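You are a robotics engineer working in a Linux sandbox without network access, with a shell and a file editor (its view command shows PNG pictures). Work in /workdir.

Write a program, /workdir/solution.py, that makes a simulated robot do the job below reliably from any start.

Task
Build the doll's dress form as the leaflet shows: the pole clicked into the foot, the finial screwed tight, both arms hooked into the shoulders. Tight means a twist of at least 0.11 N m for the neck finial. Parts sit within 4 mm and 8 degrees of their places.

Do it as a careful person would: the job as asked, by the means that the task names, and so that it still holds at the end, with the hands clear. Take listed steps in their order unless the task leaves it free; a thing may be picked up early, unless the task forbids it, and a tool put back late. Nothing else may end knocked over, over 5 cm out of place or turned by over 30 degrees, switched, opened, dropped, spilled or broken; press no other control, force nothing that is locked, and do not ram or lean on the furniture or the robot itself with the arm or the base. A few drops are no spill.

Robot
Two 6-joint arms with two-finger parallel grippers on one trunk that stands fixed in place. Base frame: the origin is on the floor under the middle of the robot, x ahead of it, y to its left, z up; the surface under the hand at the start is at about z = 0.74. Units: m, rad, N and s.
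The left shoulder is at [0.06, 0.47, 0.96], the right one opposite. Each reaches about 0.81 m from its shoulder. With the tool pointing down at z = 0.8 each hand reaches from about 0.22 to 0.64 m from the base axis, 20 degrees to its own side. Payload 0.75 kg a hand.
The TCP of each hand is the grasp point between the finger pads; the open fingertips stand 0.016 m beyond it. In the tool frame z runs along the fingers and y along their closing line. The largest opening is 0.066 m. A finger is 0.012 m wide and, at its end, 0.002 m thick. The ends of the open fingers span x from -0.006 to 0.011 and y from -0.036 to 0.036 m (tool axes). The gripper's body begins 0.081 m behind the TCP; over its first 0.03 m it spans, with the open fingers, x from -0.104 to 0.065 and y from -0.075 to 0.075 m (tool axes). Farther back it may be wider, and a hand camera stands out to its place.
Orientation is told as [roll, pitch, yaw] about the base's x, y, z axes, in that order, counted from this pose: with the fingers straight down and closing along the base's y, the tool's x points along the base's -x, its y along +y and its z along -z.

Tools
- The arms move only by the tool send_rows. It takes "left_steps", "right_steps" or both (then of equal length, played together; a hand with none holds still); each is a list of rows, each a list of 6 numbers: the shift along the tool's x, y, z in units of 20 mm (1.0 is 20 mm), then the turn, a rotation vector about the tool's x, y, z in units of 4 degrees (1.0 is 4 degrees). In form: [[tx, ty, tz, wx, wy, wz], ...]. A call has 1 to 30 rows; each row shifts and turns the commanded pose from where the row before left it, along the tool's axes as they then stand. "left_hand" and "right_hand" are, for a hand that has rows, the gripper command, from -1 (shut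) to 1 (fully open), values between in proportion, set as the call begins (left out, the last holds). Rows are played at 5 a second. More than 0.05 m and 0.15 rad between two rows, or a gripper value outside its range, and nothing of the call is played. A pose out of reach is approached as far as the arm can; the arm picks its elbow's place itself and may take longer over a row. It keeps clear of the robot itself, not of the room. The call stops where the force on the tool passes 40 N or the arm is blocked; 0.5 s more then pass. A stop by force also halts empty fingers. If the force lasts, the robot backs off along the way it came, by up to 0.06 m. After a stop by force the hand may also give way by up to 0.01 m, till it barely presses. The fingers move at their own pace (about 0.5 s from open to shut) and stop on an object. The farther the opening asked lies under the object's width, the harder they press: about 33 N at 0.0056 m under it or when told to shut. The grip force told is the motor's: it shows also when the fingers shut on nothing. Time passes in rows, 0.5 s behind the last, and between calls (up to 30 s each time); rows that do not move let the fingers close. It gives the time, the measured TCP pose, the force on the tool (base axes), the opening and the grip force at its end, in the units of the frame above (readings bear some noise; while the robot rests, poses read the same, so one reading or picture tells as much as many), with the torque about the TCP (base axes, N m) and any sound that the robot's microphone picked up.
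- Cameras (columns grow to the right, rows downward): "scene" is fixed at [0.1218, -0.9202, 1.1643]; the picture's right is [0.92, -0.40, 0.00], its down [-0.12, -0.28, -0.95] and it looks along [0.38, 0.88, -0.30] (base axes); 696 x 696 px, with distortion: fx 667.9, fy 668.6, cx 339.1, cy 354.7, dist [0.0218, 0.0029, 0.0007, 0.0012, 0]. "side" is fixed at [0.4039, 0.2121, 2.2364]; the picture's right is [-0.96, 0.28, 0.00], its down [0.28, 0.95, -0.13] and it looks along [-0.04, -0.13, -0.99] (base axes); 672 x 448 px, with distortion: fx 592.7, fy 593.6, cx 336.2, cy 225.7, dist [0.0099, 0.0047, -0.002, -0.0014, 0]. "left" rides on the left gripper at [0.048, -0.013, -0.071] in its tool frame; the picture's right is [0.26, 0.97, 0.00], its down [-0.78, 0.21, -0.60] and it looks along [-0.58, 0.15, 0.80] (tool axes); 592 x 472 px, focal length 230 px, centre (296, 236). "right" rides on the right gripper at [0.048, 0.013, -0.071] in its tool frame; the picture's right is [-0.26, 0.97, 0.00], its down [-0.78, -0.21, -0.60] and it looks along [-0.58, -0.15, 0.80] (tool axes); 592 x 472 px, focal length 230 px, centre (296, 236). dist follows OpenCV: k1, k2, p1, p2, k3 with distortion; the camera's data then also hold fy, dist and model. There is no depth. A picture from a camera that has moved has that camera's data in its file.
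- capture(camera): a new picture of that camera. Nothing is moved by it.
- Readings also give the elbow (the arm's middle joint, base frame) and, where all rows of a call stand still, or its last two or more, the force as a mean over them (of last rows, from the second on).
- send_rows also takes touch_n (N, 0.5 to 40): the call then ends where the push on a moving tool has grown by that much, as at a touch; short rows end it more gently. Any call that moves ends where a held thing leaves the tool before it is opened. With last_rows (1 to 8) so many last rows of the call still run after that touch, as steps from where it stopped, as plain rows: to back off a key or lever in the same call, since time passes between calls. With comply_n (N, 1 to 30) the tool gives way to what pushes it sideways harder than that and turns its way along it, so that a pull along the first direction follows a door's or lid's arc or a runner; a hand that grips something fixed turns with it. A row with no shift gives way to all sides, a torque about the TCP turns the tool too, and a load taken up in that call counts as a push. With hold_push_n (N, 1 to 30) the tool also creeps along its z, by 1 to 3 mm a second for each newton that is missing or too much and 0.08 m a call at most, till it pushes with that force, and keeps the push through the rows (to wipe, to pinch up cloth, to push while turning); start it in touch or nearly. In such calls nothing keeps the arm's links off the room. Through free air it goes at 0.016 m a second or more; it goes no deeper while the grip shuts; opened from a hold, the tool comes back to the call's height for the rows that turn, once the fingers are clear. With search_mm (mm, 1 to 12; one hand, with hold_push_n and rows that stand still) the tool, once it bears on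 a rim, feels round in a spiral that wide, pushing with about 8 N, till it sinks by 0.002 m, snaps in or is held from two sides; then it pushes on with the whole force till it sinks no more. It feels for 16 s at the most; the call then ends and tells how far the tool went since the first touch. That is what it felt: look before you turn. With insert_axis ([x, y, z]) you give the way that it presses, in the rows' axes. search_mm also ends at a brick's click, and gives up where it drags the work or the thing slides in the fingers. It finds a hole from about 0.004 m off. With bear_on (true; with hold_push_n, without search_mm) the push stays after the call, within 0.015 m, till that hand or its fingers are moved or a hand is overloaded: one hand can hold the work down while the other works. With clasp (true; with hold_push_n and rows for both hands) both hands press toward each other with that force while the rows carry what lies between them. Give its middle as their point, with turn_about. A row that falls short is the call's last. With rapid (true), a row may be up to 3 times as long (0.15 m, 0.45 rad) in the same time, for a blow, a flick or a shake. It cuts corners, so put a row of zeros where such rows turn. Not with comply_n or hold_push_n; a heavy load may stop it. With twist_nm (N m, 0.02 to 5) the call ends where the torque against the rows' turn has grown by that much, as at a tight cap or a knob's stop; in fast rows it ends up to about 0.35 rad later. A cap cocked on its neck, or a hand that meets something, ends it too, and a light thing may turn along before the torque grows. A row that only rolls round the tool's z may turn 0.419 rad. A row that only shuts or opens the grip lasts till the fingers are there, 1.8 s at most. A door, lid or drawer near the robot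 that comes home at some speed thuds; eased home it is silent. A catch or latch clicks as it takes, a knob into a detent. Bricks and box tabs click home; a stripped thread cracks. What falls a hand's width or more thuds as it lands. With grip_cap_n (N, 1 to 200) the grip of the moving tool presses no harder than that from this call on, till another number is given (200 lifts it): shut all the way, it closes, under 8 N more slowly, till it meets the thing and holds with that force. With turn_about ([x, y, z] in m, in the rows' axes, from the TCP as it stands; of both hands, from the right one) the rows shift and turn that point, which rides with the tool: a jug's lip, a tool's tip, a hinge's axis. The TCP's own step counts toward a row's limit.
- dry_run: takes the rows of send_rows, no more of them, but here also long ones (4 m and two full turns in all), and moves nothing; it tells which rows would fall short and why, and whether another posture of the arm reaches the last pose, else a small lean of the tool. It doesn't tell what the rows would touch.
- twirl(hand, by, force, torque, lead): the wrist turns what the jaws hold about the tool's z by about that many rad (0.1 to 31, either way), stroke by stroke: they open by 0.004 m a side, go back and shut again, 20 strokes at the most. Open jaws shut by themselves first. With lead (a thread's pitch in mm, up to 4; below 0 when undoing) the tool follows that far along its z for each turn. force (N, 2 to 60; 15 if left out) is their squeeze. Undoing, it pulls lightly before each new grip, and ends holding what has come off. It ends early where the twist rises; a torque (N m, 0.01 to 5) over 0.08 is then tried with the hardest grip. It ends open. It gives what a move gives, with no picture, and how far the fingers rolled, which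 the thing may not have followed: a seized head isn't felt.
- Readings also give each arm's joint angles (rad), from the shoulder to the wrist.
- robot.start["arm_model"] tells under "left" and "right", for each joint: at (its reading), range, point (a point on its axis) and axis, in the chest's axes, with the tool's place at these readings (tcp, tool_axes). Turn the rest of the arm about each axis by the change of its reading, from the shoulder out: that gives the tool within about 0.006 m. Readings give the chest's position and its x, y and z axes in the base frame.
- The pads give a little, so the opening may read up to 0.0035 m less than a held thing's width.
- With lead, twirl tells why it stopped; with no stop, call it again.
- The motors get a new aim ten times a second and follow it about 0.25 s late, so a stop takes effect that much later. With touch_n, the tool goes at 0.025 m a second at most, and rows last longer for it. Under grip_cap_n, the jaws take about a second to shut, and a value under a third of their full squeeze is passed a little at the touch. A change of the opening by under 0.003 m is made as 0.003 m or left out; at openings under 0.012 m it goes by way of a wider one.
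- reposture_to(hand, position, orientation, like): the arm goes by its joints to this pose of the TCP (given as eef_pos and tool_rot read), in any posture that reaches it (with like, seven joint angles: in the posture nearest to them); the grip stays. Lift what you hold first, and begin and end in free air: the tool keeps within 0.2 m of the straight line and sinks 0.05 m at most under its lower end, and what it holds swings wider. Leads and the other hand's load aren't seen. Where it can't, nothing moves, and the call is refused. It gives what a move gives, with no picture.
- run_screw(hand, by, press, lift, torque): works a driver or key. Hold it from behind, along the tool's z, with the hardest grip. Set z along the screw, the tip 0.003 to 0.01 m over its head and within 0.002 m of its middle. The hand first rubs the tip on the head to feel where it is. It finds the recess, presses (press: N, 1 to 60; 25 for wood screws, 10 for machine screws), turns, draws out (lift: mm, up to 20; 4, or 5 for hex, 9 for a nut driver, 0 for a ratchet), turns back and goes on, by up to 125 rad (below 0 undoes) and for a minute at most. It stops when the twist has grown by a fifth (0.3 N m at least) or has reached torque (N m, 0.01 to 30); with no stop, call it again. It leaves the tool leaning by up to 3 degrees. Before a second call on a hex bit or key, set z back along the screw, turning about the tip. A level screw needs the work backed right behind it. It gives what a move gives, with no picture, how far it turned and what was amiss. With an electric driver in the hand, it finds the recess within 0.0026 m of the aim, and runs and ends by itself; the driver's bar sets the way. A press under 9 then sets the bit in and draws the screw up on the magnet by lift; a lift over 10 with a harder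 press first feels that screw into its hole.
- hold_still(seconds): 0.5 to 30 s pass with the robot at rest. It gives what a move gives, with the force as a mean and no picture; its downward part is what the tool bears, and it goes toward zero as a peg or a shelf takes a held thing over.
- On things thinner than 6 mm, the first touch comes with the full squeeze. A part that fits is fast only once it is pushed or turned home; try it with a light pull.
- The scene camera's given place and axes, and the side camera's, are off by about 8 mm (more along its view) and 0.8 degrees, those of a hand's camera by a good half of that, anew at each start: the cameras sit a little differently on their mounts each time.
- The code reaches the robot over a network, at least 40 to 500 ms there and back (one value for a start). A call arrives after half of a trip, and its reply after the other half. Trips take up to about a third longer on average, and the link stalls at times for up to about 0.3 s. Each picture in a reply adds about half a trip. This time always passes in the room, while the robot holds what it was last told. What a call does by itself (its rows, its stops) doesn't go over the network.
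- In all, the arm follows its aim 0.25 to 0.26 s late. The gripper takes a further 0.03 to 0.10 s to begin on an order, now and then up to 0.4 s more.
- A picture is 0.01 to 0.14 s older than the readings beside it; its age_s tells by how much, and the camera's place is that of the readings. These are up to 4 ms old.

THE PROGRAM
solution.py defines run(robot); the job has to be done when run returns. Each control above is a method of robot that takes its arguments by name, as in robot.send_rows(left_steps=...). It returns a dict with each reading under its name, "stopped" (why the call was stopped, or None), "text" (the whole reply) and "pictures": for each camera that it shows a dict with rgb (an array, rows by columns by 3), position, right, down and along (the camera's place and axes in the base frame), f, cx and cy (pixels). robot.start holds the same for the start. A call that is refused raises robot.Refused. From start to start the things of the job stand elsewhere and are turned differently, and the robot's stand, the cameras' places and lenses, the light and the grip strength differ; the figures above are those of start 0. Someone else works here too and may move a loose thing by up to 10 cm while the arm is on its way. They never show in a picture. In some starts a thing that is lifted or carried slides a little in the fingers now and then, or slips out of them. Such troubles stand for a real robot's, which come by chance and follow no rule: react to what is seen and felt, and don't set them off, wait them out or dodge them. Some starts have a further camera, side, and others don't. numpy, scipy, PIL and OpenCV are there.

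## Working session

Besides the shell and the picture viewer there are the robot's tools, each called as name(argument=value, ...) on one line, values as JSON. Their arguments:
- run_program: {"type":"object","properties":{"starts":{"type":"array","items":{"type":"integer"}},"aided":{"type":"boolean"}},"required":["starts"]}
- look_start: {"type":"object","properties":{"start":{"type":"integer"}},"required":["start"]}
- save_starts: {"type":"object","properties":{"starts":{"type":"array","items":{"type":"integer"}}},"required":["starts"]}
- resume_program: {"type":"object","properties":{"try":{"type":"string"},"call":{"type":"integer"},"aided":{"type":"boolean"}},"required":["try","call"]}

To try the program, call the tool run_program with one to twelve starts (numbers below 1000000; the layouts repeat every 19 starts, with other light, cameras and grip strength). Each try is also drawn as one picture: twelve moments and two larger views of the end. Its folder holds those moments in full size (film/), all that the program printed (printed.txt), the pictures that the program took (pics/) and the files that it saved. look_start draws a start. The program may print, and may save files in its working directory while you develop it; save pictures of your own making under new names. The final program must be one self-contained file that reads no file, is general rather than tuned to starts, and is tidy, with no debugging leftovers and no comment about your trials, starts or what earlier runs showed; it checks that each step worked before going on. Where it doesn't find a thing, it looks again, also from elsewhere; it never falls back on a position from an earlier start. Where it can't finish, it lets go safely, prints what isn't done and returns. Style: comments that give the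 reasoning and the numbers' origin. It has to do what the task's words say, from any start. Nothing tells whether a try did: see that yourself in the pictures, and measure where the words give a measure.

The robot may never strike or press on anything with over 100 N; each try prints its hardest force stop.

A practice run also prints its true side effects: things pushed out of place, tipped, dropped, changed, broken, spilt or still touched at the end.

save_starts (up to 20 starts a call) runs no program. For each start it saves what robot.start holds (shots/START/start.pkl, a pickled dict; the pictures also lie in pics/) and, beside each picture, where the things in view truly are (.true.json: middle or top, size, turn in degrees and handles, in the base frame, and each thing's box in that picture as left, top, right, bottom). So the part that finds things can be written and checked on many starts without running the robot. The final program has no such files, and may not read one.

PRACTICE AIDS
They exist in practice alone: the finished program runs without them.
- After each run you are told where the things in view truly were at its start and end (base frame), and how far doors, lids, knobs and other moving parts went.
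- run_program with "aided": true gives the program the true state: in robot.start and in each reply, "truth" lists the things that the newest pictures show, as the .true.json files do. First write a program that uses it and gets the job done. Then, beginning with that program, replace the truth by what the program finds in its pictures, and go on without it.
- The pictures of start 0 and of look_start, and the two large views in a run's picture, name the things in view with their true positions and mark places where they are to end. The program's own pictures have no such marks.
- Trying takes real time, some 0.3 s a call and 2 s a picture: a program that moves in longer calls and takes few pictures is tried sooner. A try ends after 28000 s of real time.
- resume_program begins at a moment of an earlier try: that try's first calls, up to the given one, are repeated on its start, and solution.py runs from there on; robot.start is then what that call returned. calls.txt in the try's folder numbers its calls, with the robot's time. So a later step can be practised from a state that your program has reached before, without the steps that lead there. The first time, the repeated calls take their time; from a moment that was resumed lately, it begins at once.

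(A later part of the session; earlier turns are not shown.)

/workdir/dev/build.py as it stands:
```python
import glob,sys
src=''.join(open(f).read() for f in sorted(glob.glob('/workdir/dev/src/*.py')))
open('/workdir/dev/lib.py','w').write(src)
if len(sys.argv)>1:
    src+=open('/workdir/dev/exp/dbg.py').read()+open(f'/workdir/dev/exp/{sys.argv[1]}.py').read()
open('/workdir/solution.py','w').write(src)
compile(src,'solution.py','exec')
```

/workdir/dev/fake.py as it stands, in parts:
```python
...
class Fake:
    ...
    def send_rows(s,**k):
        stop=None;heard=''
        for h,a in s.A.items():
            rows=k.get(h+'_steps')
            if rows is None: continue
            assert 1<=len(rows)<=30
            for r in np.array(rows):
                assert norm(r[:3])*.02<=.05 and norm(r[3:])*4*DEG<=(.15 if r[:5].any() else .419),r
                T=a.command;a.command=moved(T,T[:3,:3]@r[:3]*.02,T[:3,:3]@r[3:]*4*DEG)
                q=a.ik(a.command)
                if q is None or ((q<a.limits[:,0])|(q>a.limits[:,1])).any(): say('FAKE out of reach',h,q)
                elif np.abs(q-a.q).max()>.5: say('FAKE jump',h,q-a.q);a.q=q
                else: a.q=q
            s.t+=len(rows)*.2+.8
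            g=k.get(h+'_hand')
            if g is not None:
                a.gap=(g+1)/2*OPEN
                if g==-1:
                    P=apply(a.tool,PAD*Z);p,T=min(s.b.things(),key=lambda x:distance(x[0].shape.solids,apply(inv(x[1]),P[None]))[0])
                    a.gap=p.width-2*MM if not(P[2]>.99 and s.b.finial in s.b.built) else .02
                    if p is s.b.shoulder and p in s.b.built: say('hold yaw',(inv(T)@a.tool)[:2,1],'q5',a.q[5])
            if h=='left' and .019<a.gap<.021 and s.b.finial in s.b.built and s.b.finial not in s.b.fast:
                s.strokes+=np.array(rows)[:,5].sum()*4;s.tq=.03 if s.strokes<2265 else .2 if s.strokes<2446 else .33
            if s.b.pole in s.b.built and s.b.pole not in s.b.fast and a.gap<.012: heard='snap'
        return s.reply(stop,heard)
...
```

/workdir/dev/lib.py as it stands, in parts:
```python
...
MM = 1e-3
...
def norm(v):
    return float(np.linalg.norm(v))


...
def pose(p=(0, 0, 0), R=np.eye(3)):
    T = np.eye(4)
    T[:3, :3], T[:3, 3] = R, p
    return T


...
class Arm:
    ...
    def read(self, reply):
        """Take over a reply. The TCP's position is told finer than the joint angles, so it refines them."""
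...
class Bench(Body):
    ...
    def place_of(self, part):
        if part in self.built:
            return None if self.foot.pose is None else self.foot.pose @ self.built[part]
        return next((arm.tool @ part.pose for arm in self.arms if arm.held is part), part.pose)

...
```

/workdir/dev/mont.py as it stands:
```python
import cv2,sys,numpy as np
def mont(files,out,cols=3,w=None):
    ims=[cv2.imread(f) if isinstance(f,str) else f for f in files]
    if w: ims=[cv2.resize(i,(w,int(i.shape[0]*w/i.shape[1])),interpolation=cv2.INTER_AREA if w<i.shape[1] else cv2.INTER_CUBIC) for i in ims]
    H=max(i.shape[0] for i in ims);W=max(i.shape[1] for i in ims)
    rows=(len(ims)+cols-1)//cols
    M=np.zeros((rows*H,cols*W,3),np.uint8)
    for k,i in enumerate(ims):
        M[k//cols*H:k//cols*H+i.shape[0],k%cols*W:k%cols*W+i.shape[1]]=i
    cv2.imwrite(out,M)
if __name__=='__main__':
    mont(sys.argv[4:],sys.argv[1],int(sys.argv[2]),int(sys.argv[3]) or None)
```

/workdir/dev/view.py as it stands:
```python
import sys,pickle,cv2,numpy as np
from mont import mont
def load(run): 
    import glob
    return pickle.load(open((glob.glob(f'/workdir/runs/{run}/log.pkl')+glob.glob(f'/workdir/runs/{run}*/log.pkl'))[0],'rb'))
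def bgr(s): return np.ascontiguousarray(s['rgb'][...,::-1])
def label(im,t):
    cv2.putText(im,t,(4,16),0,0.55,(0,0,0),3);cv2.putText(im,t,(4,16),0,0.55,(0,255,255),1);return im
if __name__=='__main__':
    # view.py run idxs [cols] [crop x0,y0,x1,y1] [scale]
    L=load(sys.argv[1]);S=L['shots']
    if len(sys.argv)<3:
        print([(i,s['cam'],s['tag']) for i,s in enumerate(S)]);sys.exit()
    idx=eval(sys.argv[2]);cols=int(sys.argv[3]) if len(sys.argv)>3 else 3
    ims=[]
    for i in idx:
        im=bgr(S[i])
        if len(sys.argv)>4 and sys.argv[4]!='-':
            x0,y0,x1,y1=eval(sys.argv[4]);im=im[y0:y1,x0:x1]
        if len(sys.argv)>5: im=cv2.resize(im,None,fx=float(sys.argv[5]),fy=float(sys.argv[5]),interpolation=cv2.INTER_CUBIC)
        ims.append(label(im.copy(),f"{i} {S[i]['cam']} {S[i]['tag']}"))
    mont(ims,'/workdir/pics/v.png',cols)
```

```bash
cd /workdir/dev; python3 - <<'EOF'
p='fake.py';s=open(p).read()
s=s.replace("                    a.gap=p.width-2*MM if not","                    if s.b.finial in s.b.fast and norm(P[:2]-s.b.foot.pose[:2,3])<.01: p=s.b.shoulder;T=s.b.place_of(p)\n                    a.gap=p.width-2*MM if not")
open(p,'w').write(s)
EOF
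(V=hold,turned,FAKE,"roll 3","roll 1.6" python3 -u fake.py 0 2 | cut -c1-200 &  V=hold,turned,FAKE,"roll 3","roll 1.6" python3 -u fake.py 4 13 | cut -c1-200; wait)
```

```text
start 4 calls 421 sim 873 cpu 14 left [] foot [340.  50.]
[339 686] hold yaw [-0. -1.] q5 2.5534491742041476
[340 691] roll 1.68 True q6 0.88 tq 0.33 gap 0.05578048780487805
[345 702] turned [340.  50. 740.] r[ 0.  0. -0.] [0.5, 0.33, 0.755] y-90 t0 [0.43, 0.01, 0.754] y-90 t0
[379 777] hold yaw [ 0. -1.] q5 0.9826719977429116
[380 784] roll 3.25 True q6 -2.26 tq 0.33 gap 0.05578048780487805
[385 795] turned [340.  50. 740.] r[  0.  -0. 180.] [0.5, 0.33, 0.755] y-90 t0 [0.43, 0.01, 0.754] y-90 t0
start 13 calls 417 sim 850 cpu 11 left [] foot [360.  70.]
[337 675] hold yaw [-0. -1.] q5 2.4979852645072365
[338 680] roll 1.68 True q6 0.82 tq 0.33 gap 0.05578048780487805
[343 691] turned [360.  70. 740.] r[ 0.  0. -0.] [0.601, 0.396, 0.755] y-93 t0 [0.53, 0.06, 0.754] y-90 t0
[376 759] hold yaw [-0. -1.] q5 0.9272260832224363
[377 767] roll 3.25 True q6 -2.32 tq 0.33 gap 0.05578048780487805
[382 778] turned [360.  70. 740.] r[  0.  -0. 180.] [0.601, 0.396, 0.755] y-93 t0 [0.53, 0.06, 0.754] y-90 t0
start 0 calls 433 sim 885 cpu 40 left [] foot [340.  70.]
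[353 709] hold yaw [-0. -1.] q5 2.5307480423149666
[354 714] roll 1.68 True q6 0.86 tq 0.33 gap 0.05578048780487805
[359 726] turned [340.  70. 740.] r[ 0.  0. -0.] [0.5, 0.38, 0.755] y-90 t0 [0.43, 0.06, 0.754] y-90 t0
[392 794] hold yaw [-0. -1.] q5 0.9599659375403929
[393 802] roll 3.25 True q6 -2.29 tq 0.33 gap 0.05578048780487805
[398 813] turned [340.  70. 740.] r[  0.  -0. 180.] [0.5, 0.38, 0.755] y-90 t0 [0.43, 0.06, 0.754] y-90 t0
start 2 calls 433 sim 899 cpu 16 left [] foot [340.  50.]
[353 723] hold yaw [-0. -1.] q5 2.5534497281881103
[354 728] roll 1.68 True q6 0.88 tq 0.33 gap 0.05578048780487805
[359 739] turned [340.  50. 740.] r[ 0.  0. -0.] [0.55, 0.33, 0.755] y-90 t0 [0.48, 0.01, 0.754] y-90 t0
[392 808] hold yaw [-0. -1.] q5 0.9826765078007499
[393 816] roll 3.25 True q6 -2.26 tq 0.33 gap 0.05578048780487805
[398 827] turned [340.  50. 740.] r[  0.  -0. 180.] [0.55, 0.33, 0.755] y-90 t0 [0.48, 0.01, 0.754] y-90 t0
```

```bash
cd /workdir/dev; python3 build.py full
```

```text
(no output)
```

run_program(starts=[9,12,16,17], aided=true)

```text
start 9: the program ran to its end; ended at 1004 s after 482 calls; force stops 0; side effects: none; picture: runs/033_start9/film.png
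truly, at the start (base frame, m): dress form foot middle [0.48, 0.01, 0.754], turned -90.0 degrees; pole sleeve middle [0.642, -0.368, 0.765], turned 12.0 degrees; hip block middle [0.35, 0.195, 0.768], turned -90.0 degrees; waist disc middle [0.383, 0.344, 0.749], turned -115.0 degrees; waist block middle [0.45, 0.195, 0.759], turned -90.0 degrees; waist disc middle [0.47, 0.305, 0.749], turned 65.0 degrees; chest block middle [0.55, 0.195, 0.763], turned -90.0 degrees; shoulder block middle [0.55, 0.33, 0.755], turned -90.0 degrees; neck block middle [0.55, -0.26, 0.757], turned -90.0 degrees; padded arm middle [0.415, -0.223, 0.753], turned -90.0 degrees; padded arm middle [0.415, -0.308, 0.753], turned -90.0 degrees; square pole middle [0.452, -0.14, 0.762], turned -90.0 degrees; neck finial middle [0.55, -0.2, 0.761], turned -90.0 degrees; form fittings tray middle [0.45, -0.24, 0.748], turned -90.0 degrees; form block tray middle [0.45, 0.26, 0.746], turned -90.0 degrees
truly, at the end (base frame, m): dress form foot middle [0.35, 0.05, 0.754], turned 5.0 degrees; pole sleeve middle [0.35, 0.05, 0.797], turned -180.0 degrees; hip block middle [0.35, 0.05, 0.844], turned 0.0 degrees; waist disc middle [0.35, 0.05, 0.872], turned 0.0 degrees; waist block middle [0.35, 0.05, 0.89], turned 0.0 degrees; waist disc middle [0.35, 0.05, 0.909], turned 179.0 degrees; chest block middle [0.35, 0.05, 0.931], turned -1.0 degrees; shoulder block middle [0.35, 0.05, 0.959], turned 0.0 degrees; neck block middle [0.35, 0.05, 0.981], turned 1.0 degrees; padded arm middle [0.305, 0.051, 0.914], turned 180.0 degrees; padded arm middle [0.395, 0.05, 0.914], turned 0.0 degrees; square pole middle [0.35, 0.05, 0.878], turned 5.0 degrees; neck finial middle [0.35, 0.05, 1.009], turned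 -89.0 degrees; form block tray middle [0.45, 0.26, 0.746], turned -90.0 degrees; form fittings tray middle [0.45, -0.24, 0.748], turned -90.0 degrees; hem guide middle [0.325, -0.664, 0.748], turned -90.0 degrees
Trouble: the hip has moved.
left: 0 []

start 12: the program ran to its end; ended at 1003 s after 528 calls; force stops 0; side effects: none; picture: runs/033_start12/film.png
truly, at the start (base frame, m): dress form foot middle [0.43, 0.01, 0.754], turned -90.0 degrees; pole sleeve middle [0.512, -0.423, 0.765], turned -93.0 degrees; hip block middle [0.3, 0.195, 0.768], turned -90.0 degrees; waist disc middle [0.321, 0.315, 0.749], turned 42.0 degrees; waist block middle [0.4, 0.195, 0.759], turned -90.0 degrees; waist disc middle [0.4, 0.33, 0.749], turned -90.0 degrees; chest block middle [0.5, 0.195, 0.763], turned -90.0 degrees; shoulder block middle [0.5, 0.33, 0.755], turned -90.0 degrees; neck block middle [0.584, -0.285, 0.752], turned 117.0 degrees; padded arm middle [0.365, -0.222, 0.753], turned -90.0 degrees; padded arm middle [0.365, -0.307, 0.753], turned -90.0 degrees; square pole middle [0.402, -0.14, 0.762], turned -90.0 degrees; neck finial middle [0.5, -0.2, 0.761], turned -90.0 degrees; form block tray middle [0.4, 0.26, 0.746], turned -90.0 degrees; form fittings tray middle [0.4, -0.24, 0.748], turned -90.0 degrees
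truly, at the end (base frame, m): dress form foot middle [0.349, 0.056, 0.754], turned 3.0 degrees; pole sleeve middle [0.349, 0.055, 0.797], turned 91.0 degrees; hip block middle [0.349, 0.055, 0.845], turned 180.0 degrees; waist disc middle [0.349, 0.056, 0.872], turned 180.0 degrees; waist block middle [0.35, 0.056, 0.89], turned 0.0 degrees; waist disc middle [0.349, 0.056, 0.909], turned -1.0 degrees; chest block middle [0.35, 0.055, 0.931], turned -1.0 degrees; shoulder block middle [0.349, 0.055, 0.959], turned 0.0 degrees; neck block middle [0.349, 0.055, 0.981], turned -90.0 degrees; padded arm middle [0.394, 0.056, 0.914], turned 0.0 degrees; padded arm middle [0.304, 0.055, 0.914], turned 180.0 degrees; square pole middle [0.349, 0.056, 0.878], turned 3.0 degrees; neck finial middle [0.349, 0.056, 1.009], turned -63.0 degrees; form block tray middle [0.4, 0.26, 0.746], turned -90.0 degrees; form fittings tray middle [0.4, -0.24, 0.748], turned -90.0 degrees; bobbin case middle [0.35, -0.62, 0.747], turned -90.0 degrees
left: 0 []

start 16: the program ran to its end; ended at 1255 s after 563 calls; force stops 0; side effects: none; picture: runs/033_start16/film.png
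truly, at the start (base frame, m): dress form foot middle [0.43, 0.01, 0.754], turned -90.0 degrees; pole sleeve middle [0.574, -0.283, 0.765], turned 157.0 degrees; hip block middle [0.3, 0.195, 0.768], turned -90.0 degrees; waist disc middle [0.371, 0.337, 0.749], turned -21.0 degrees; waist block middle [0.4, 0.195, 0.759], turned -90.0 degrees; waist disc middle [0.415, 0.432, 0.744], turned -36.0 degrees; chest block middle [0.5, 0.195, 0.763], turned -90.0 degrees; shoulder block middle [0.5, 0.33, 0.755], turned -90.0 degrees; neck block middle [0.5, -0.26, 0.757], turned -90.0 degrees; padded arm middle [0.365, -0.223, 0.753], turned -90.0 degrees; padded arm middle [0.365, -0.308, 0.753], turned -90.0 degrees; square pole middle [0.402, -0.14, 0.762], turned -90.0 degrees; neck finial middle [0.5, -0.2, 0.761], turned -90.0 degrees; form fittings tray middle [0.4, -0.24, 0.748], turned -90.0 degrees; form block tray middle [0.4, 0.26, 0.746], turned -90.0 degrees
truly, at the end (base frame, m): dress form foot middle [0.353, 0.058, 0.754], turned 5.0 degrees; pole sleeve middle [0.353, 0.057, 0.797], turned -86.0 degrees; hip block middle [0.353, 0.057, 0.844], turned 1.0 degrees; waist disc middle [0.353, 0.057, 0.872], turned -178.0 degrees; waist block middle [0.352, 0.058, 0.89], turned 0.0 degrees; waist disc middle [0.352, 0.058, 0.909], turned 0.0 degrees; chest block middle [0.352, 0.057, 0.931], turned 0.0 degrees; shoulder block middle [0.353, 0.057, 0.959], turned -1.0 degrees; neck block middle [0.352, 0.057, 0.981], turned 0.0 degrees; padded arm middle [0.308, 0.058, 0.914], turned 179.0 degrees; padded arm middle [0.397, 0.057, 0.914], turned -1.0 degrees; square pole middle [0.353, 0.058, 0.878], turned 5.0 degrees; neck finial middle [0.353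, 0.058, 1.009], turned -88.0 degrees; form block tray middle [0.403, 0.26, 0.746], turned -90.0 degrees; form fittings tray middle [0.4, -0.24, 0.748], turned -90.0 degrees; bobbin case middle [0.35, -0.62, 0.747], turned -90.0 degrees
Trouble: the form has moved.
left: 0 []

start 17: the program ran to its end; ended at 1097 s after 544 calls; force stops 0; side effects: none; picture: runs/033_start17/film.png
truly, at the start (base frame, m): dress form foot middle [0.43, 0.01, 0.754], turned -90.0 degrees; pole sleeve middle [0.535, -0.34, 0.77], turned -74.0 degrees; hip block middle [0.3, 0.195, 0.768], turned -90.0 degrees; waist disc middle [0.313, 0.328, 0.749], turned -36.0 degrees; waist block middle [0.4, 0.195, 0.759], turned -90.0 degrees; waist disc middle [0.4, 0.33, 0.749], turned -90.0 degrees; chest block middle [0.5, 0.195, 0.763], turned -90.0 degrees; shoulder block middle [0.5, 0.33, 0.755], turned -90.0 degrees; neck block middle [0.498, -0.468, 0.752], turned -77.0 degrees; padded arm middle [0.365, -0.222, 0.753], turned -90.0 degrees; padded arm middle [0.365, -0.307, 0.753], turned -90.0 degrees; square pole middle [0.402, -0.14, 0.762], turned -90.0 degrees; neck finial middle [0.5, -0.2, 0.761], turned -90.0 degrees; form fittings tray middle [0.4, -0.24, 0.748], turned -90.0 degrees; form block tray middle [0.4, 0.26, 0.746], turned -90.0 degrees; leaflet middle [0.7, -0.248, 0.873], turned -89.0 degrees
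truly, at the end (base frame, m): dress form foot middle [0.341, 0.056, 0.754], turned 1.0 degrees; pole sleeve middle [0.341, 0.056, 0.797], turned 90.0 degrees; hip block middle [0.341, 0.056, 0.845], turned -1.0 degrees; waist disc middle [0.341, 0.056, 0.872], turned 179.0 degrees; waist block middle [0.341, 0.056, 0.89], turned -1.0 degrees; waist disc middle [0.341, 0.056, 0.909], turned -2.0 degrees; chest block middle [0.341, 0.056, 0.931], turned -1.0 degrees; shoulder block middle [0.341, 0.056, 0.959], turned -2.0 degrees; neck block middle [0.341, 0.056, 0.981], turned 88.0 degrees; padded arm middle [0.386, 0.055, 0.914], turned -2.0 degrees; padded arm middle [0.297, 0.057, 0.914], turned 178.0 degrees; square pole middle [0.341, 0.056, 0.878], turned 2.0 degrees; neck finial middle [0.341, 0.056, 1.009], turned -58.0 degrees; form block tray middle [0.401, 0.26, 0.746], turned -90.0 degrees; form fittings tray middle [0.4, -0.24, 0.748], turned -90.0 degrees; bobbin case middle [0.35, -0.62, 0.747], turned -90.0 degrees
left: 0 []
```

```bash
cd /workdir/dev; cat yw.py; for s in 9 12 16 17; do echo == $s; grep -n -E "free_hands|turned|roll (-|1\.[4-9]|[23])|done.*|search" /workdir/runs/033_start$s/dbg.txt | grep -E "free_hands|turned|roll|search" | cut -c1-230; done; grep -E "roll" /workdir/runs/033_start9/dbg.txt | awk '{printf "%s/%s ", $4,$9}'
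```

```text
# yw.py RUN lo : yaws of the stack against the foot, over time
from view import *
L=load(sys.argv[1]);last=None;lo=int(sys.argv[2])
order=['square pole','pole sleeve','hip block','waist disc','waist block','chest block','shoulder block','neck block']
for i,s in enumerate(L['shots']):
    t=s.get('truth')
    if not t or s['n']<lo: continue
    t=t['things'] if isinstance(t,dict) else t
    f=[x for x in t if 'foot' in x['name']]
    if not f: continue
    f=f[0];st=sorted([x for x in t if x['name'] in order and np.hypot(*np.subtract(x['centre'],f['centre'])[:2])<.006],key=lambda x:x['centre'][2]-('square' in x['name']))
    row='foot %s y%.0f t%.0f | '%(f['centre'][:2],f['yaw'],f['tilt'])+' '.join('%s %+.0f'%(x['name'].split()[1 if 'disc' in x['name'] or 'pole' in x['name'] else 0],(x['yaw']-f['yaw']+45)%90-45) for x in st)
    if row!=last: print(i,s['n'],s['tag'],row)
    last=row
== 9
30:[86 192] free_hands ('the hip has moved', 'build:1705 thread:1508 fetch:1401 pick:1288 refit:1161')
33:[101 229] search hip [349.4 216.3 744.8] r[-0.   0.  81.2] [0.351, 0.215, 0.768] y-99 t0
145:[377 782] roll 1.67 True q6 0.89 tq 0.62 gap 0.0569
146:[378 783] roll -0.10 True q6 0.93 tq -0.36 gap 0.0569
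147:[382 793] turned [348.   51.7 739.5] r[ 0.   0.  -0.8] [0.35, 0.05, 0.959] y179 t0 [0.349, 0.05, 0.754] y-176 t0
159:[430 894] roll 3.23 True q6 -2.26 tq 0.41 gap 0.0569
160:[431 895] roll -0.10 True q6 -2.21 tq -0.38 gap 0.0569
161:[435 904] turned [348.7  51.4 739.3] r[ -0.   -0.  179.4] [0.35, 0.05, 0.959] y0 t0 [0.35, 0.05, 0.754] y5 t0
172:[470 968] free_hands 
175:[478 993] free_hands 
== 12
145:[428 809] roll 1.67 True q6 0.93 tq 0.43 gap 0.057
146:[429 810] roll -0.10 True q6 0.98 tq -0.36 gap 0.057
147:[433 819] turned [344.8  51.6 739.2] r[0. 0. 1.] [0.348, 0.054, 0.959] y-178 t0 [0.348, 0.053, 0.754] y-176 t0
159:[478 906] roll 3.28 True q6 -2.20 tq 0.41 gap 0.057
160:[479 908] roll -0.10 True q6 -2.16 tq -0.39 gap 0.057
161:[483 916] turned [346.5  53.1 739.1] r[ -0.   0. 180.] [0.349, 0.055, 0.959] y0 t0 [0.349, 0.056, 0.754] y3 t0
172:[516 970] free_hands 
175:[524 992] free_hands 
== 16
52:[177 411] free_hands ('the form has moved', 'build:1705 thread:1511 enter:1418 compare:1355 refit_form:1177')
56:[198 463] search waist [402.9 187.6 744.6] r[-0.   0.  87.8] [0.402, 0.187, 0.759] y-91 t0
151:[462 1023] roll 1.59 True q6 0.79 tq 0.38 gap 0.0571
152:[463 1024] roll -0.10 True q6 0.84 tq -0.3 gap 0.0571
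153:[467 1034] turned [353.   59.2 739.8] r[0.  0.  1.1] [0.352, 0.058, 0.959] y-178 t0 [0.352, 0.058, 0.754] y-174 t0
165:[511 1136] roll 3.28 True q6 -2.35 tq 0.39 gap 0.0571
166:[512 1138] roll -0.10 True q6 -2.29 tq -0.22 gap 0.0571
167:[516 1147] turned [353.3  58.7 739.1] r[ -0.    0.  179.1] [0.353, 0.057, 0.959] y-1 t0 [0.353, 0.058, 0.754] y5 t0
178:[551 1216] free_hands 
181:[559 1242] free_hands 
== 17
146:[451 901] roll 1.63 True q6 0.85 tq 0.3 gap 0.0569
147:[452 902] roll -0.10 True q6 0.91 tq -0.33 gap 0.0569
148:[456 912] turned [340.2  54.5 738.9] r[0.  0.  2.3] [0.339, 0.053, 0.959] y-178 t0 [0.339, 0.054, 0.754] y-176 t0
160:[498 1000] roll 3.30 True q6 -2.27 tq 0.5 gap 0.0569
161:[499 1002] roll -0.10 True q6 -2.22 tq -0.33 gap 0.0569
162:[503 1011] turned [341.4  57.3 739.2] r[ -0.   -0.  178.9] [0.341, 0.056, 0.959] y-2 t0 [0.341, 0.056, 0.754] y1 t0
173:[532 1062] free_hands 
176:[540 1086] free_hands 
1.35/-0.01 1.35/0.01 1.35/0.08 1.35/0.02 1.35/0.08 1.35/0.05 1.35/0.03 1.35/0.02 1.35/0.09 1.35/0.03 1.35/0.03 1.35/0.04 1.35/-0.03 1.35/0.02 1.35/0.02 1.35/0.01 1.35/0.07 1.35/0.07 1.35/0.02 1.35/0.07 1.35/0.01 1.35/0.04 1.35/0.01 1.35/0.04 1.35/0.03 1.35/0.03 1.35/0.04 1.35/0.15 0.45/0.18 0.45/0.25 0.45/0.24 0.45/0.24 0.45/0.29 0.45/0.21 1.67/0.62 -0.10/-0.36 3.23/0.41 -0.10/-0.38 
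```

```bash
cd /workdir/dev; for s in 9 16 12 17; do echo == $s; python3 yw.py 033_start$s 30 | cut -c1-170 | awk 'NR%3==0 || /arm|finial/' ; done; sed -n 44,60p /workdir/runs/033_start16/dbg.txt | cut -c1-220
```

```text
== 9
3 61 pole foot [0.349, 0.049] y-88 t0 | pole +0
16 113 hip foot [0.349, 0.049] y-88 t0 | pole +0 sleeve -4 hip -2
26 158 waist foot [0.349, 0.049] y-88 t0 | pole +0 sleeve -4 hip -1 disc -2 waist -2
38 208 chest foot [0.349, 0.049] y-88 t0 | pole +0 sleeve -4 hip -1 disc -2 waist -2 disc -2 chest -2
46 246 neck foot [0.349, 0.049] y-88 t0 | pole +0 sleeve -4 hip -1 disc -2 waist -2 disc -2 chest -2 shoulder -1 neck -2
56 369 finial foot [0.349, 0.049] y-88 t0 | pole +0 sleeve -5 hip -2 disc -3 waist -3 disc -3 chest -3 shoulder -2 neck -1
59 382 first arm foot [0.349, 0.05] y-176 t0 | pole -1 sleeve -5 hip -5 disc -6 waist -6 disc -6 chest -6 shoulder -5 neck -3
66 413 first arm foot [0.349, 0.05] y-176 t0 | pole -1 sleeve -5 hip -5 disc -6 waist -6 disc -5 chest -6 shoulder -5 neck -3
71 435 second arm foot [0.35, 0.05] y5 t0 | pole +0 sleeve -5 hip -5 disc -5 waist -5 disc -6 chest -6 shoulder -5 neck -4
== 16
3 62 pole foot [0.348, 0.053] y-88 t0 | pole +0
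12 115 hip foot [0.349, 0.054] y-87 t0 | pole -1 sleeve +0 hip -3
26 180 waist foot [0.349, 0.054] y-87 t0 | pole -1 sleeve +0 hip -2 disc +0
40 243 upper disc foot [0.349, 0.054] y-87 t0 | pole -1 sleeve +0 hip -2 disc +0 waist -3 disc -3
53 306 neck foot [0.349, 0.054] y-87 t0 | pole -1 sleeve +0 hip -2 disc +0 waist -3 disc -3 chest -3 shoulder -3 neck -4
63 453 finial foot [0.351, 0.056] y-90 t0 | pole +0 sleeve +0 hip -2 disc -1 waist -3 disc -3 chest -3 shoulder -3 neck -3
66 467 first arm foot [0.352, 0.058] y-174 t0 | pole +0 sleeve +0 hip -3 disc -2 waist -4 disc -4 chest -4 shoulder -4 neck -4
78 516 second arm foot [0.353, 0.058] y5 t0 | pole +0 sleeve -1 hip -4 disc -3 waist -5 disc -5 chest -5 shoulder -6 neck -5
== 12
3 64 pole foot [0.347, 0.052] y-88 t0 | pole +0
15 132 hip foot [0.347, 0.053] y-89 t0 | pole +0 sleeve +0 hip +0
23 162 lower disc foot [0.347, 0.053] y-89 t0 | pole +0 sleeve +0 hip +0 disc +0
30 190 waist foot [0.347, 0.053] y-89 t0 | pole +0 sleeve +0 hip +0 disc -1 waist +0
40 237 chest foot [0.347, 0.053] y-89 t0 | pole +0 sleeve +0 hip +0 disc -1 waist +0 disc -1 chest -1
50 287 neck foot [0.347, 0.053] y-89 t0 | pole +0 sleeve +0 hip +0 disc -1 waist +0 disc -1 chest -1 shoulder +0 neck +1
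58 416 finial foot [0.347, 0.053] y-89 t0 | pole +0 sleeve +0 hip -1 disc -2 waist -1 disc -2 chest -1 shoulder -1 neck -1
61 433 first arm foot [0.348, 0.053] y-176 t0 | pole +0 sleeve -2 hip -2 disc -3 waist -2 disc -3 chest -3 shoulder -2 neck -2
73 483 second arm foot [0.349, 0.056] y3 t0 | pole +0 sleeve -2 hip -3 disc -3 waist -3 disc -4 chest -4 shoulder -3 neck -3
== 17
4 68 pole foot [0.342, 0.053] y-88 t0 | pole +0
14 118 sleeve foot [0.341, 0.054] y-90 t0 | pole +0 sleeve +0
28 194 lower disc foot [0.341, 0.054] y-90 t0 | pole +0 sleeve +0 hip +1 disc +0
36 233 upper disc foot [0.341, 0.054] y-90 t0 | pole +0 sleeve +0 hip +1 disc +0 waist +1 disc +1
46 277 shoulder foot [0.341, 0.054] y-90 t0 | pole +0 sleeve +0 hip +1 disc +0 waist +1 disc +0 chest +1 shoulder +1
61 442 finial foot [0.341, 0.055] y-91 t0 | pole +1 sleeve +0 hip +0 disc +0 waist +0 disc -1 chest +0 shoulder +0 neck +0
64 456 first arm foot [0.339, 0.054] y-176 t0 | pole +1 sleeve -1 hip -1 disc -2 waist -1 disc -2 chest -2 shoulder -2 neck -2
76 503 second arm foot [0.341, 0.056] y1 t0 | pole +1 sleeve -1 hip -2 disc -2 waist -2 disc -3 chest -3 shoulder -3 neck -3
83 526 second arm foot [0.341, 0.056] y1 t0 | pole +1 sleeve -1 hip -2 disc -2 waist -2 disc -3 chest -2 shoulder -3 neck -3
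[158 375] trim True [ -0.3  -0.3 141.9] r[-0.1  0.1 -0.2]
[161 383] leave [ 0.5 -0.4 36.6] r[ 0.1 -0.2 -0.4] F [ 5.3 -6.   2.9]
[165 387] seated lower disc True 0.99 [-0.5 -0.2 -0.5 19.1 -1.   5.5]
[165 387] CK thread_lower
[165 387] done [0.349, 0.054, 0.872] y91 t0 [0.415, 0.432, 0.744] y-36 t0 | foot [0.349, 0.054, 0.754] y-87 t0 [350.1  55.3 740.4] r[ 0.   0.  89.6]
[165 387] == thread waist
[165 387] plan left w 0.39 tilt 50 az -91 -90 drop 0
[172 403] picked gap 44.1 from 65
[177 411] free_hands ('the form has moved', 'build:1705 thread:1511 enter:1418 compare:1355 refit_form:1177')
[178 414] put waist [402.6 195.4 744. ] r[-0.   0.  89.3]
[191 447] seated lower disc True 0.80 [-0.2 -0.1 -0.4 -1.  -0.8 26.1]
[191 447] seated waist False 0.12 [ -2.2  -0.   -0.2  12.6 -10.7  17.6]
[198 463] search waist [402.9 187.6 744.6] r[-0.   0.  87.8] [0.402, 0.187, 0.759] y-91 t0
[198 463] == thread waist
[198 463] plan left w 0.41 tilt 50 az -92 -91 drop 0
[205 482] picked gap 43.8 from 65
[210 493] compare [ -2.4   0.6 135.7] r[-0.2  0.1 -0.5] sup [79. 90. 81. 96. 93. 77.] F [ 5.1 -2.7  2.1]
```

```bash
cd /workdir/dev; cat fv.py; python3 - <<'EOF'
from view import *
L=load('033_start16')
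for i,f in enumerate(L['fits']):
    if 170<=f['n']<=177: print(i,f['n'],f['shape'],'%.2f'%f['support'],(f['step']*1e3).round(1),[(v[0],len(v[1])) for v in f['views']])
import glob,collections
S=collections.defaultdict(list)
for r in sorted(glob.glob('/workdir/runs/03[23]_*')):
    L=load(r.split('/')[-1])
    for f in L['fits']:
        if f['shape']=='form': S[f['tag']].append(f['support'])
for k,v in S.items(): print(k,np.sort(np.round(v,2))[:14],len(v))
EOF
```

```text
# fv.py RUN [fit idxs] cols size : overlay logged fits
from view import *
np.set_printoptions(precision=1,suppress=True,linewidth=200)
L=load(sys.argv[1]);F=L['fits'];S=L['shots']
if len(sys.argv)<3:
    for i,f in enumerate(F): print(i,f['n'],f['tag'],f['shape'],'%.2f'%f['support'],f['step']*1e3,[(a,len(b)) for a,b in f['views']])
    sys.exit()
size=int(sys.argv[4]) if len(sys.argv)>4 else 400;ims=[]
for i in eval(sys.argv[2]):
    for k,a in F[i]['views']:
        if k<0: continue
        r=a if len(a) else np.array([[0,0],[592,472.]]);c=(r.min(0)+r.max(0))/2;z=size/max(np.ptp(r,axis=0).max()*1.25,60)
        im=cv2.warpAffine((255*(bgr(S[k])/255.)**.8).astype(np.uint8),np.c_[np.eye(2)*z,size/2-z*c].astype(float),(size,size),flags=cv2.INTER_CUBIC)
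        for p in (a-c)*z+size/2: cv2.circle(im,(int(p[0]*8),int(p[1]*8)),6,(255,255,0),-1,16,3)
        ims.append(label(im,'f%d s%d %s %s %.2f'%(i,k,S[k]['cam'][0],F[i]['shape'],F[i]['support'])))
mont(ims,'/workdir/pics/v.png',int(sys.argv[3]) if len(sys.argv)>3 else 4)
38 177 waist 0.25 [-2.2  0.1  0.4 -3.3 16.5  0.6] [(24, 108)]
39 177 waist 0.86 [10.   0.1  9.  11.6  8.3 27.2] [(24, 161)]
40 177 waist 0.85 [10.   0.1  9.  15.   8.3 31.8] [(24, 162)]
41 177 waist 0.84 [-2.6 -1.7 -0.6  0.   0.   0. ] [(25, 132)]
42 177 waist 0.86 [ 0.  -0.1 -0.1  5.9  0.8  6.4] [(24, 151), (25, 128)]
43 177 form 0.00 [0. 0. 0. 0. 0. 0.] [(24, 1), (25, 4)]
44 177 form 0.00 [0. 0. 0. 0. 0. 0.] [(24, 1), (25, 4)]
pole [0.57 0.6  0.61 0.66 0.67 0.72 0.72 0.73 0.73 0.74 0.77 0.78 0.83 0.84] 15
sleeve [0.64 0.66 0.66 0.67 0.67 0.69 0.7  0.7  0.71 0.71 0.71 0.77] 12
hip [0.51 0.53 0.55 0.55 0.59 0.59 0.63 0.67 0.69 0.71 0.74 0.75 0.77] 13
lower disc [0.63 0.69 0.71 0.75 0.76 0.8  0.85 0.87] 8
waist [0.   0.   0.61 0.68 0.69 0.7  0.74 0.74 0.75 0.77 0.79 0.79 0.81] 13
upper disc [0.64 0.79 0.83 0.83 0.84 0.92 0.95] 7
chest [0.64 0.81 0.82 0.82 0.83 0.88 0.9 ] 7
shoulder [0.81 0.82 0.86 0.87 0.88 0.9  0.91] 7
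neck [0.58 0.6  0.63 0.64 0.72 0.73 0.73 0.74 0.77] 9
finial [0.31 0.41 0.42 0.43 0.44 0.45 0.45 0.46 0.48 0.55 0.56 0.57 0.59 0.6 ] 33
first arm [0.13 0.24 0.25 0.26 0.26 0.27 0.27 0.27 0.28 0.28 0.28 0.28 0.29 0.29] 128
second arm [0.04 0.04 0.05 0.06 0.06 0.06 0.07 0.07 0.07 0.07 0.08 0.08 0.08 0.09] 128
```

```bash
cd /workdir/dev; python3 - <<'EOF'
from view import *
L=load('033_start16');S=L['shots']
mont([label(bgr(S[i]),'%d %s'%(i,S[i]['cam'])) for i in (23,24,25)],'/workdir/pics/v.png',3)
for m in L['moves']:
    if 165<=m['n']<=178: print(m['n'],m['arm'],(m['e']*1e3).round(1),m['gap'])
for i in (23,24,25):
    t=S[i]['truth'];t=t['things'] if isinstance(t,dict) else t
    print(i,[(x['centre'],x['yaw'],x['tilt']) for x in t if 'waist block' in x['name']],S[i]['tool']['left'][:3,3])
EOF
```

```text
166 left [ 0.6  0.8 -1.1 -0.8  4.7 -1.6] 0.0658
168 left [-0.8  0.1 -0.8 -4.5  4.1 -1.8] 0.0658
169 left [-1.5  1.  -0.3  1.4  3.5 -1.9] 0.0658
170 left [-0.7  0.7 -0.2  1.7  3.7 -0.6] 0.0658
172 left [ 0.1  0.6 -2.   2.7 -1.   1. ] 0.0441
173 left [-0.1  0.2  1.1 -3.3  1.6 -3.2] 0.0441
174 right [ 1.6 -1.2  0.5  0.1  2.2 -2.1] 0.0661
175 left [-0.5 -0.3  1.4 -3.  -0.8  1. ] 0.0441
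23 [([0.402, 0.194, 0.759], -90.0, 0)] [0.40257253 0.20269851 0.82748961]
24 [([0.348, 0.052, 1.015], -93.0, 1)] [0.34977742 0.06261949 1.03851016]
25 [([0.348, 0.052, 1.015], -93.0, 1)] [0.34977742 0.06261949 1.03851016]
```

View /workdir/pics/v.png

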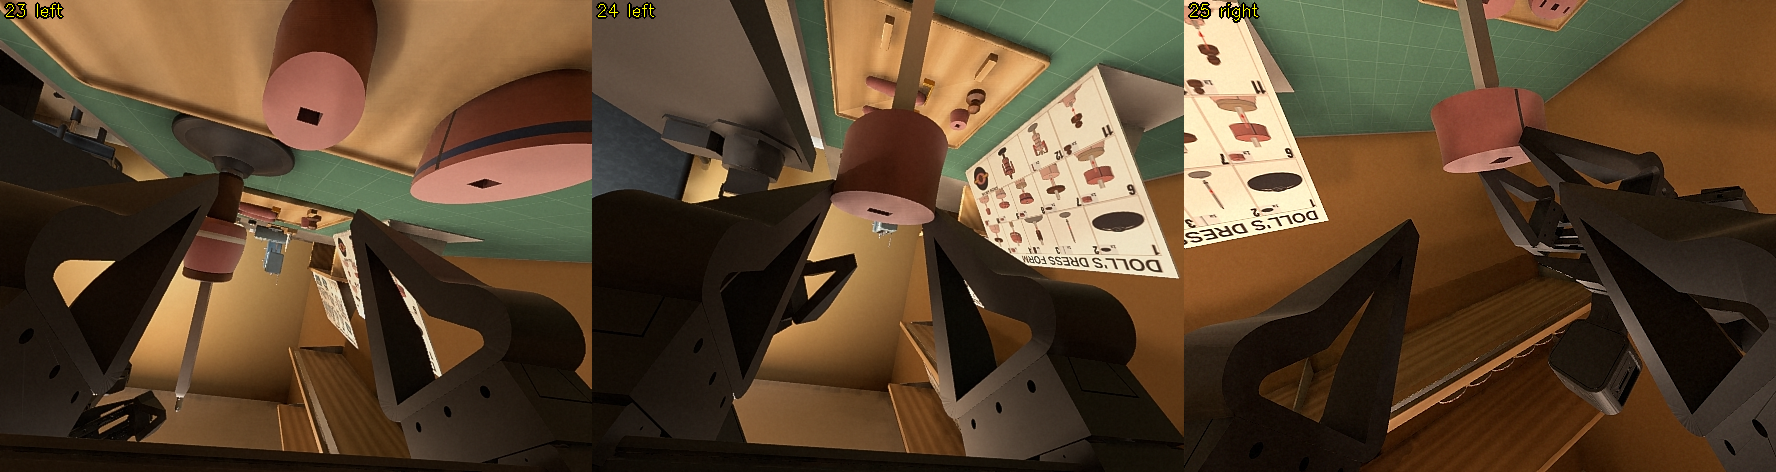

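```bash
cd /workdir/dev; python3 - <<'EOF'
from view import *
import glob,collections
S=collections.defaultdict(list);H=[]
for r in sorted(glob.glob('/workdir/runs/03[23]_*')):
    L=load(r.split('/')[-1]);G=collections.defaultdict(list)
    for i,f in enumerate(L['fits']):
        if f['shape']=='form': G[f['n'],f['tag']].append((f['support'],i))
        if f['held'] and len(f['views'])==1 and np.linalg.norm(f['step'][:3])>.005 and f['support']>.5: H.append((r[-11:],f['n'],f['shape'],round(f['support'],2),(f['step']*1e3).round().tolist()))
    for (n,t),v in G.items(): S[t].append((round(max(v)[0],2),r[-11:].replace('start',''),max(v)[1],len(L['fits'][max(v)[1]]['views'])))
for k,v in S.items(): print(k,sorted(v)[:7],len(v))
for h in H: print(h)
EOF
```

```text
pole [(0.57, '032_13', 8, 3), (0.6, '032_13', 14, 3), (0.61, '032_13', 15, 1), (0.67, '033_16', 7, 1), (0.67, '033_17', 7, 1), (0.72, '/032_6', 7, 1), (0.72, '/033_9', 6, 2)] 15
sleeve [(0.64, '032_13', 23, 2), (0.66, '/032_6', 21, 3), (0.66, '033_12', 21, 3), (0.67, '032_14', 15, 2), (0.67, '032_14', 21, 3), (0.69, '/032_6', 15, 2), (0.7, '033_16', 15, 2)] 12
hip [(0.51, '033_12', 37, 3), (0.53, '033_16', 25, 2), (0.55, '032_14', 29, 2), (0.55, '032_14', 44, 3), (0.59, '/032_6', 31, 2), (0.59, '032_14', 24, 2), (0.63, '032_14', 50, 3)] 13
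lower disc [(0.63, '032_13', 45, 3), (0.69, '032_13', 39, 2), (0.71, '/033_9', 35, 2), (0.75, '/032_6', 41, 2), (0.76, '032_14', 58, 2), (0.8, '033_17', 47, 2), (0.85, '033_12', 45, 2)] 8
waist [(0.0, '033_16', 44, 2), (0.61, '032_14', 72, 3), (0.68, '/033_9', 43, 2), (0.69, '033_17', 55, 2), (0.7, '032_14', 66, 2), (0.74, '/032_6', 49, 2), (0.74, '032_13', 53, 2)] 10
upper disc [(0.64, '032_13', 61, 2), (0.79, '032_14', 80, 2), (0.83, '/032_6', 57, 2), (0.83, '033_12', 61, 2), (0.84, '/033_9', 51, 2), (0.93, '033_16', 65, 2), (0.95, '033_17', 63, 2)] 7
chest [(0.64, '032_13', 69, 2), (0.81, '/032_6', 65, 2), (0.82, '/033_9', 59, 2), (0.82, '032_14', 88, 2), (0.83, '033_16', 73, 2), (0.88, '033_12', 69, 2), (0.9, '033_17', 71, 2)] 7
shoulder [(0.81, '032_13', 77, 2), (0.82, '033_16', 81, 2), (0.86, '/033_9', 67, 2), (0.87, '033_12', 77, 2), (0.88, '033_17', 79, 2), (0.9, '/032_6', 73, 2), (0.91, '032_14', 96, 2)] 7
neck [(0.58, '/032_6', 88, 3), (0.6, '032_14', 111, 3), (0.63, '/032_6', 82, 2), (0.64, '032_13', 86, 2), (0.72, '032_14', 105, 2), (0.73, '/033_9', 76, 2), (0.73, '033_17', 88, 2)] 9
finial [(0.43, '/032_6', 99, 2), (0.45, '032_14', 126, 3), (0.48, '032_14', 129, 2), (0.56, '033_16', 102, 2), (0.57, '032_13', 100, 3), (0.59, '032_13', 103, 2), (0.61, '/033_9', 87, 2)] 23
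first arm [(0.39, '/032_6', 121, 1), (0.43, '/032_6', 123, 1), (0.45, '/032_6', 103, 1), (0.51, '032_14', 276, 1), (0.57, '/032_6', 152, 2), (0.57, '033_12', 117, 3), (0.57, '033_17', 119, 3)] 47
second arm [(0.55, '032_14', 273, 2), (0.56, '032_14', 244, 2), (0.56, '033_16', 151, 2), (0.59, '033_17', 143, 3), (0.59, '033_17', 149, 2), (0.6, '032_14', 269, 2), (0.61, '033_16', 145, 3)] 43
('032_start13', 64, 'pole', 0.7, [-0.0, -1.0, 5.0, 11.0, -38.0, -6.0])
('032_start13', 80, 'pole', 0.86, [3.0, 1.0, -6.0, 5.0, 64.0, 9.0])
('032_start13', 228, 'upper disc', 0.65, [-5.0, 2.0, 1.0, 31.0, 172.0, 1.0])
('033_start12', 133, 'hip', 0.95, [2.0, 1.0, 5.0, -2.0, -23.0, -2.0])
('033_start12', 133, 'hip', 0.95, [2.0, 1.0, 6.0, -1.0, -22.0, -2.0])
('033_start12', 133, 'hip', 0.95, [2.0, 1.0, 6.0, -1.0, -22.0, -3.0])
('033_start16', 96, 'hip', 0.94, [-1.0, -0.0, 5.0, -8.0, -10.0, -27.0])
('033_start16', 177, 'waist', 0.86, [10.0, 0.0, 9.0, 12.0, 8.0, 27.0])
('033_start16', 177, 'waist', 0.85, [10.0, 0.0, 9.0, 15.0, 8.0, 32.0])
('033_start17', 41, 'pole', 0.87, [2.0, -2.0, 4.0, -16.0, -25.0, -14.0])
```

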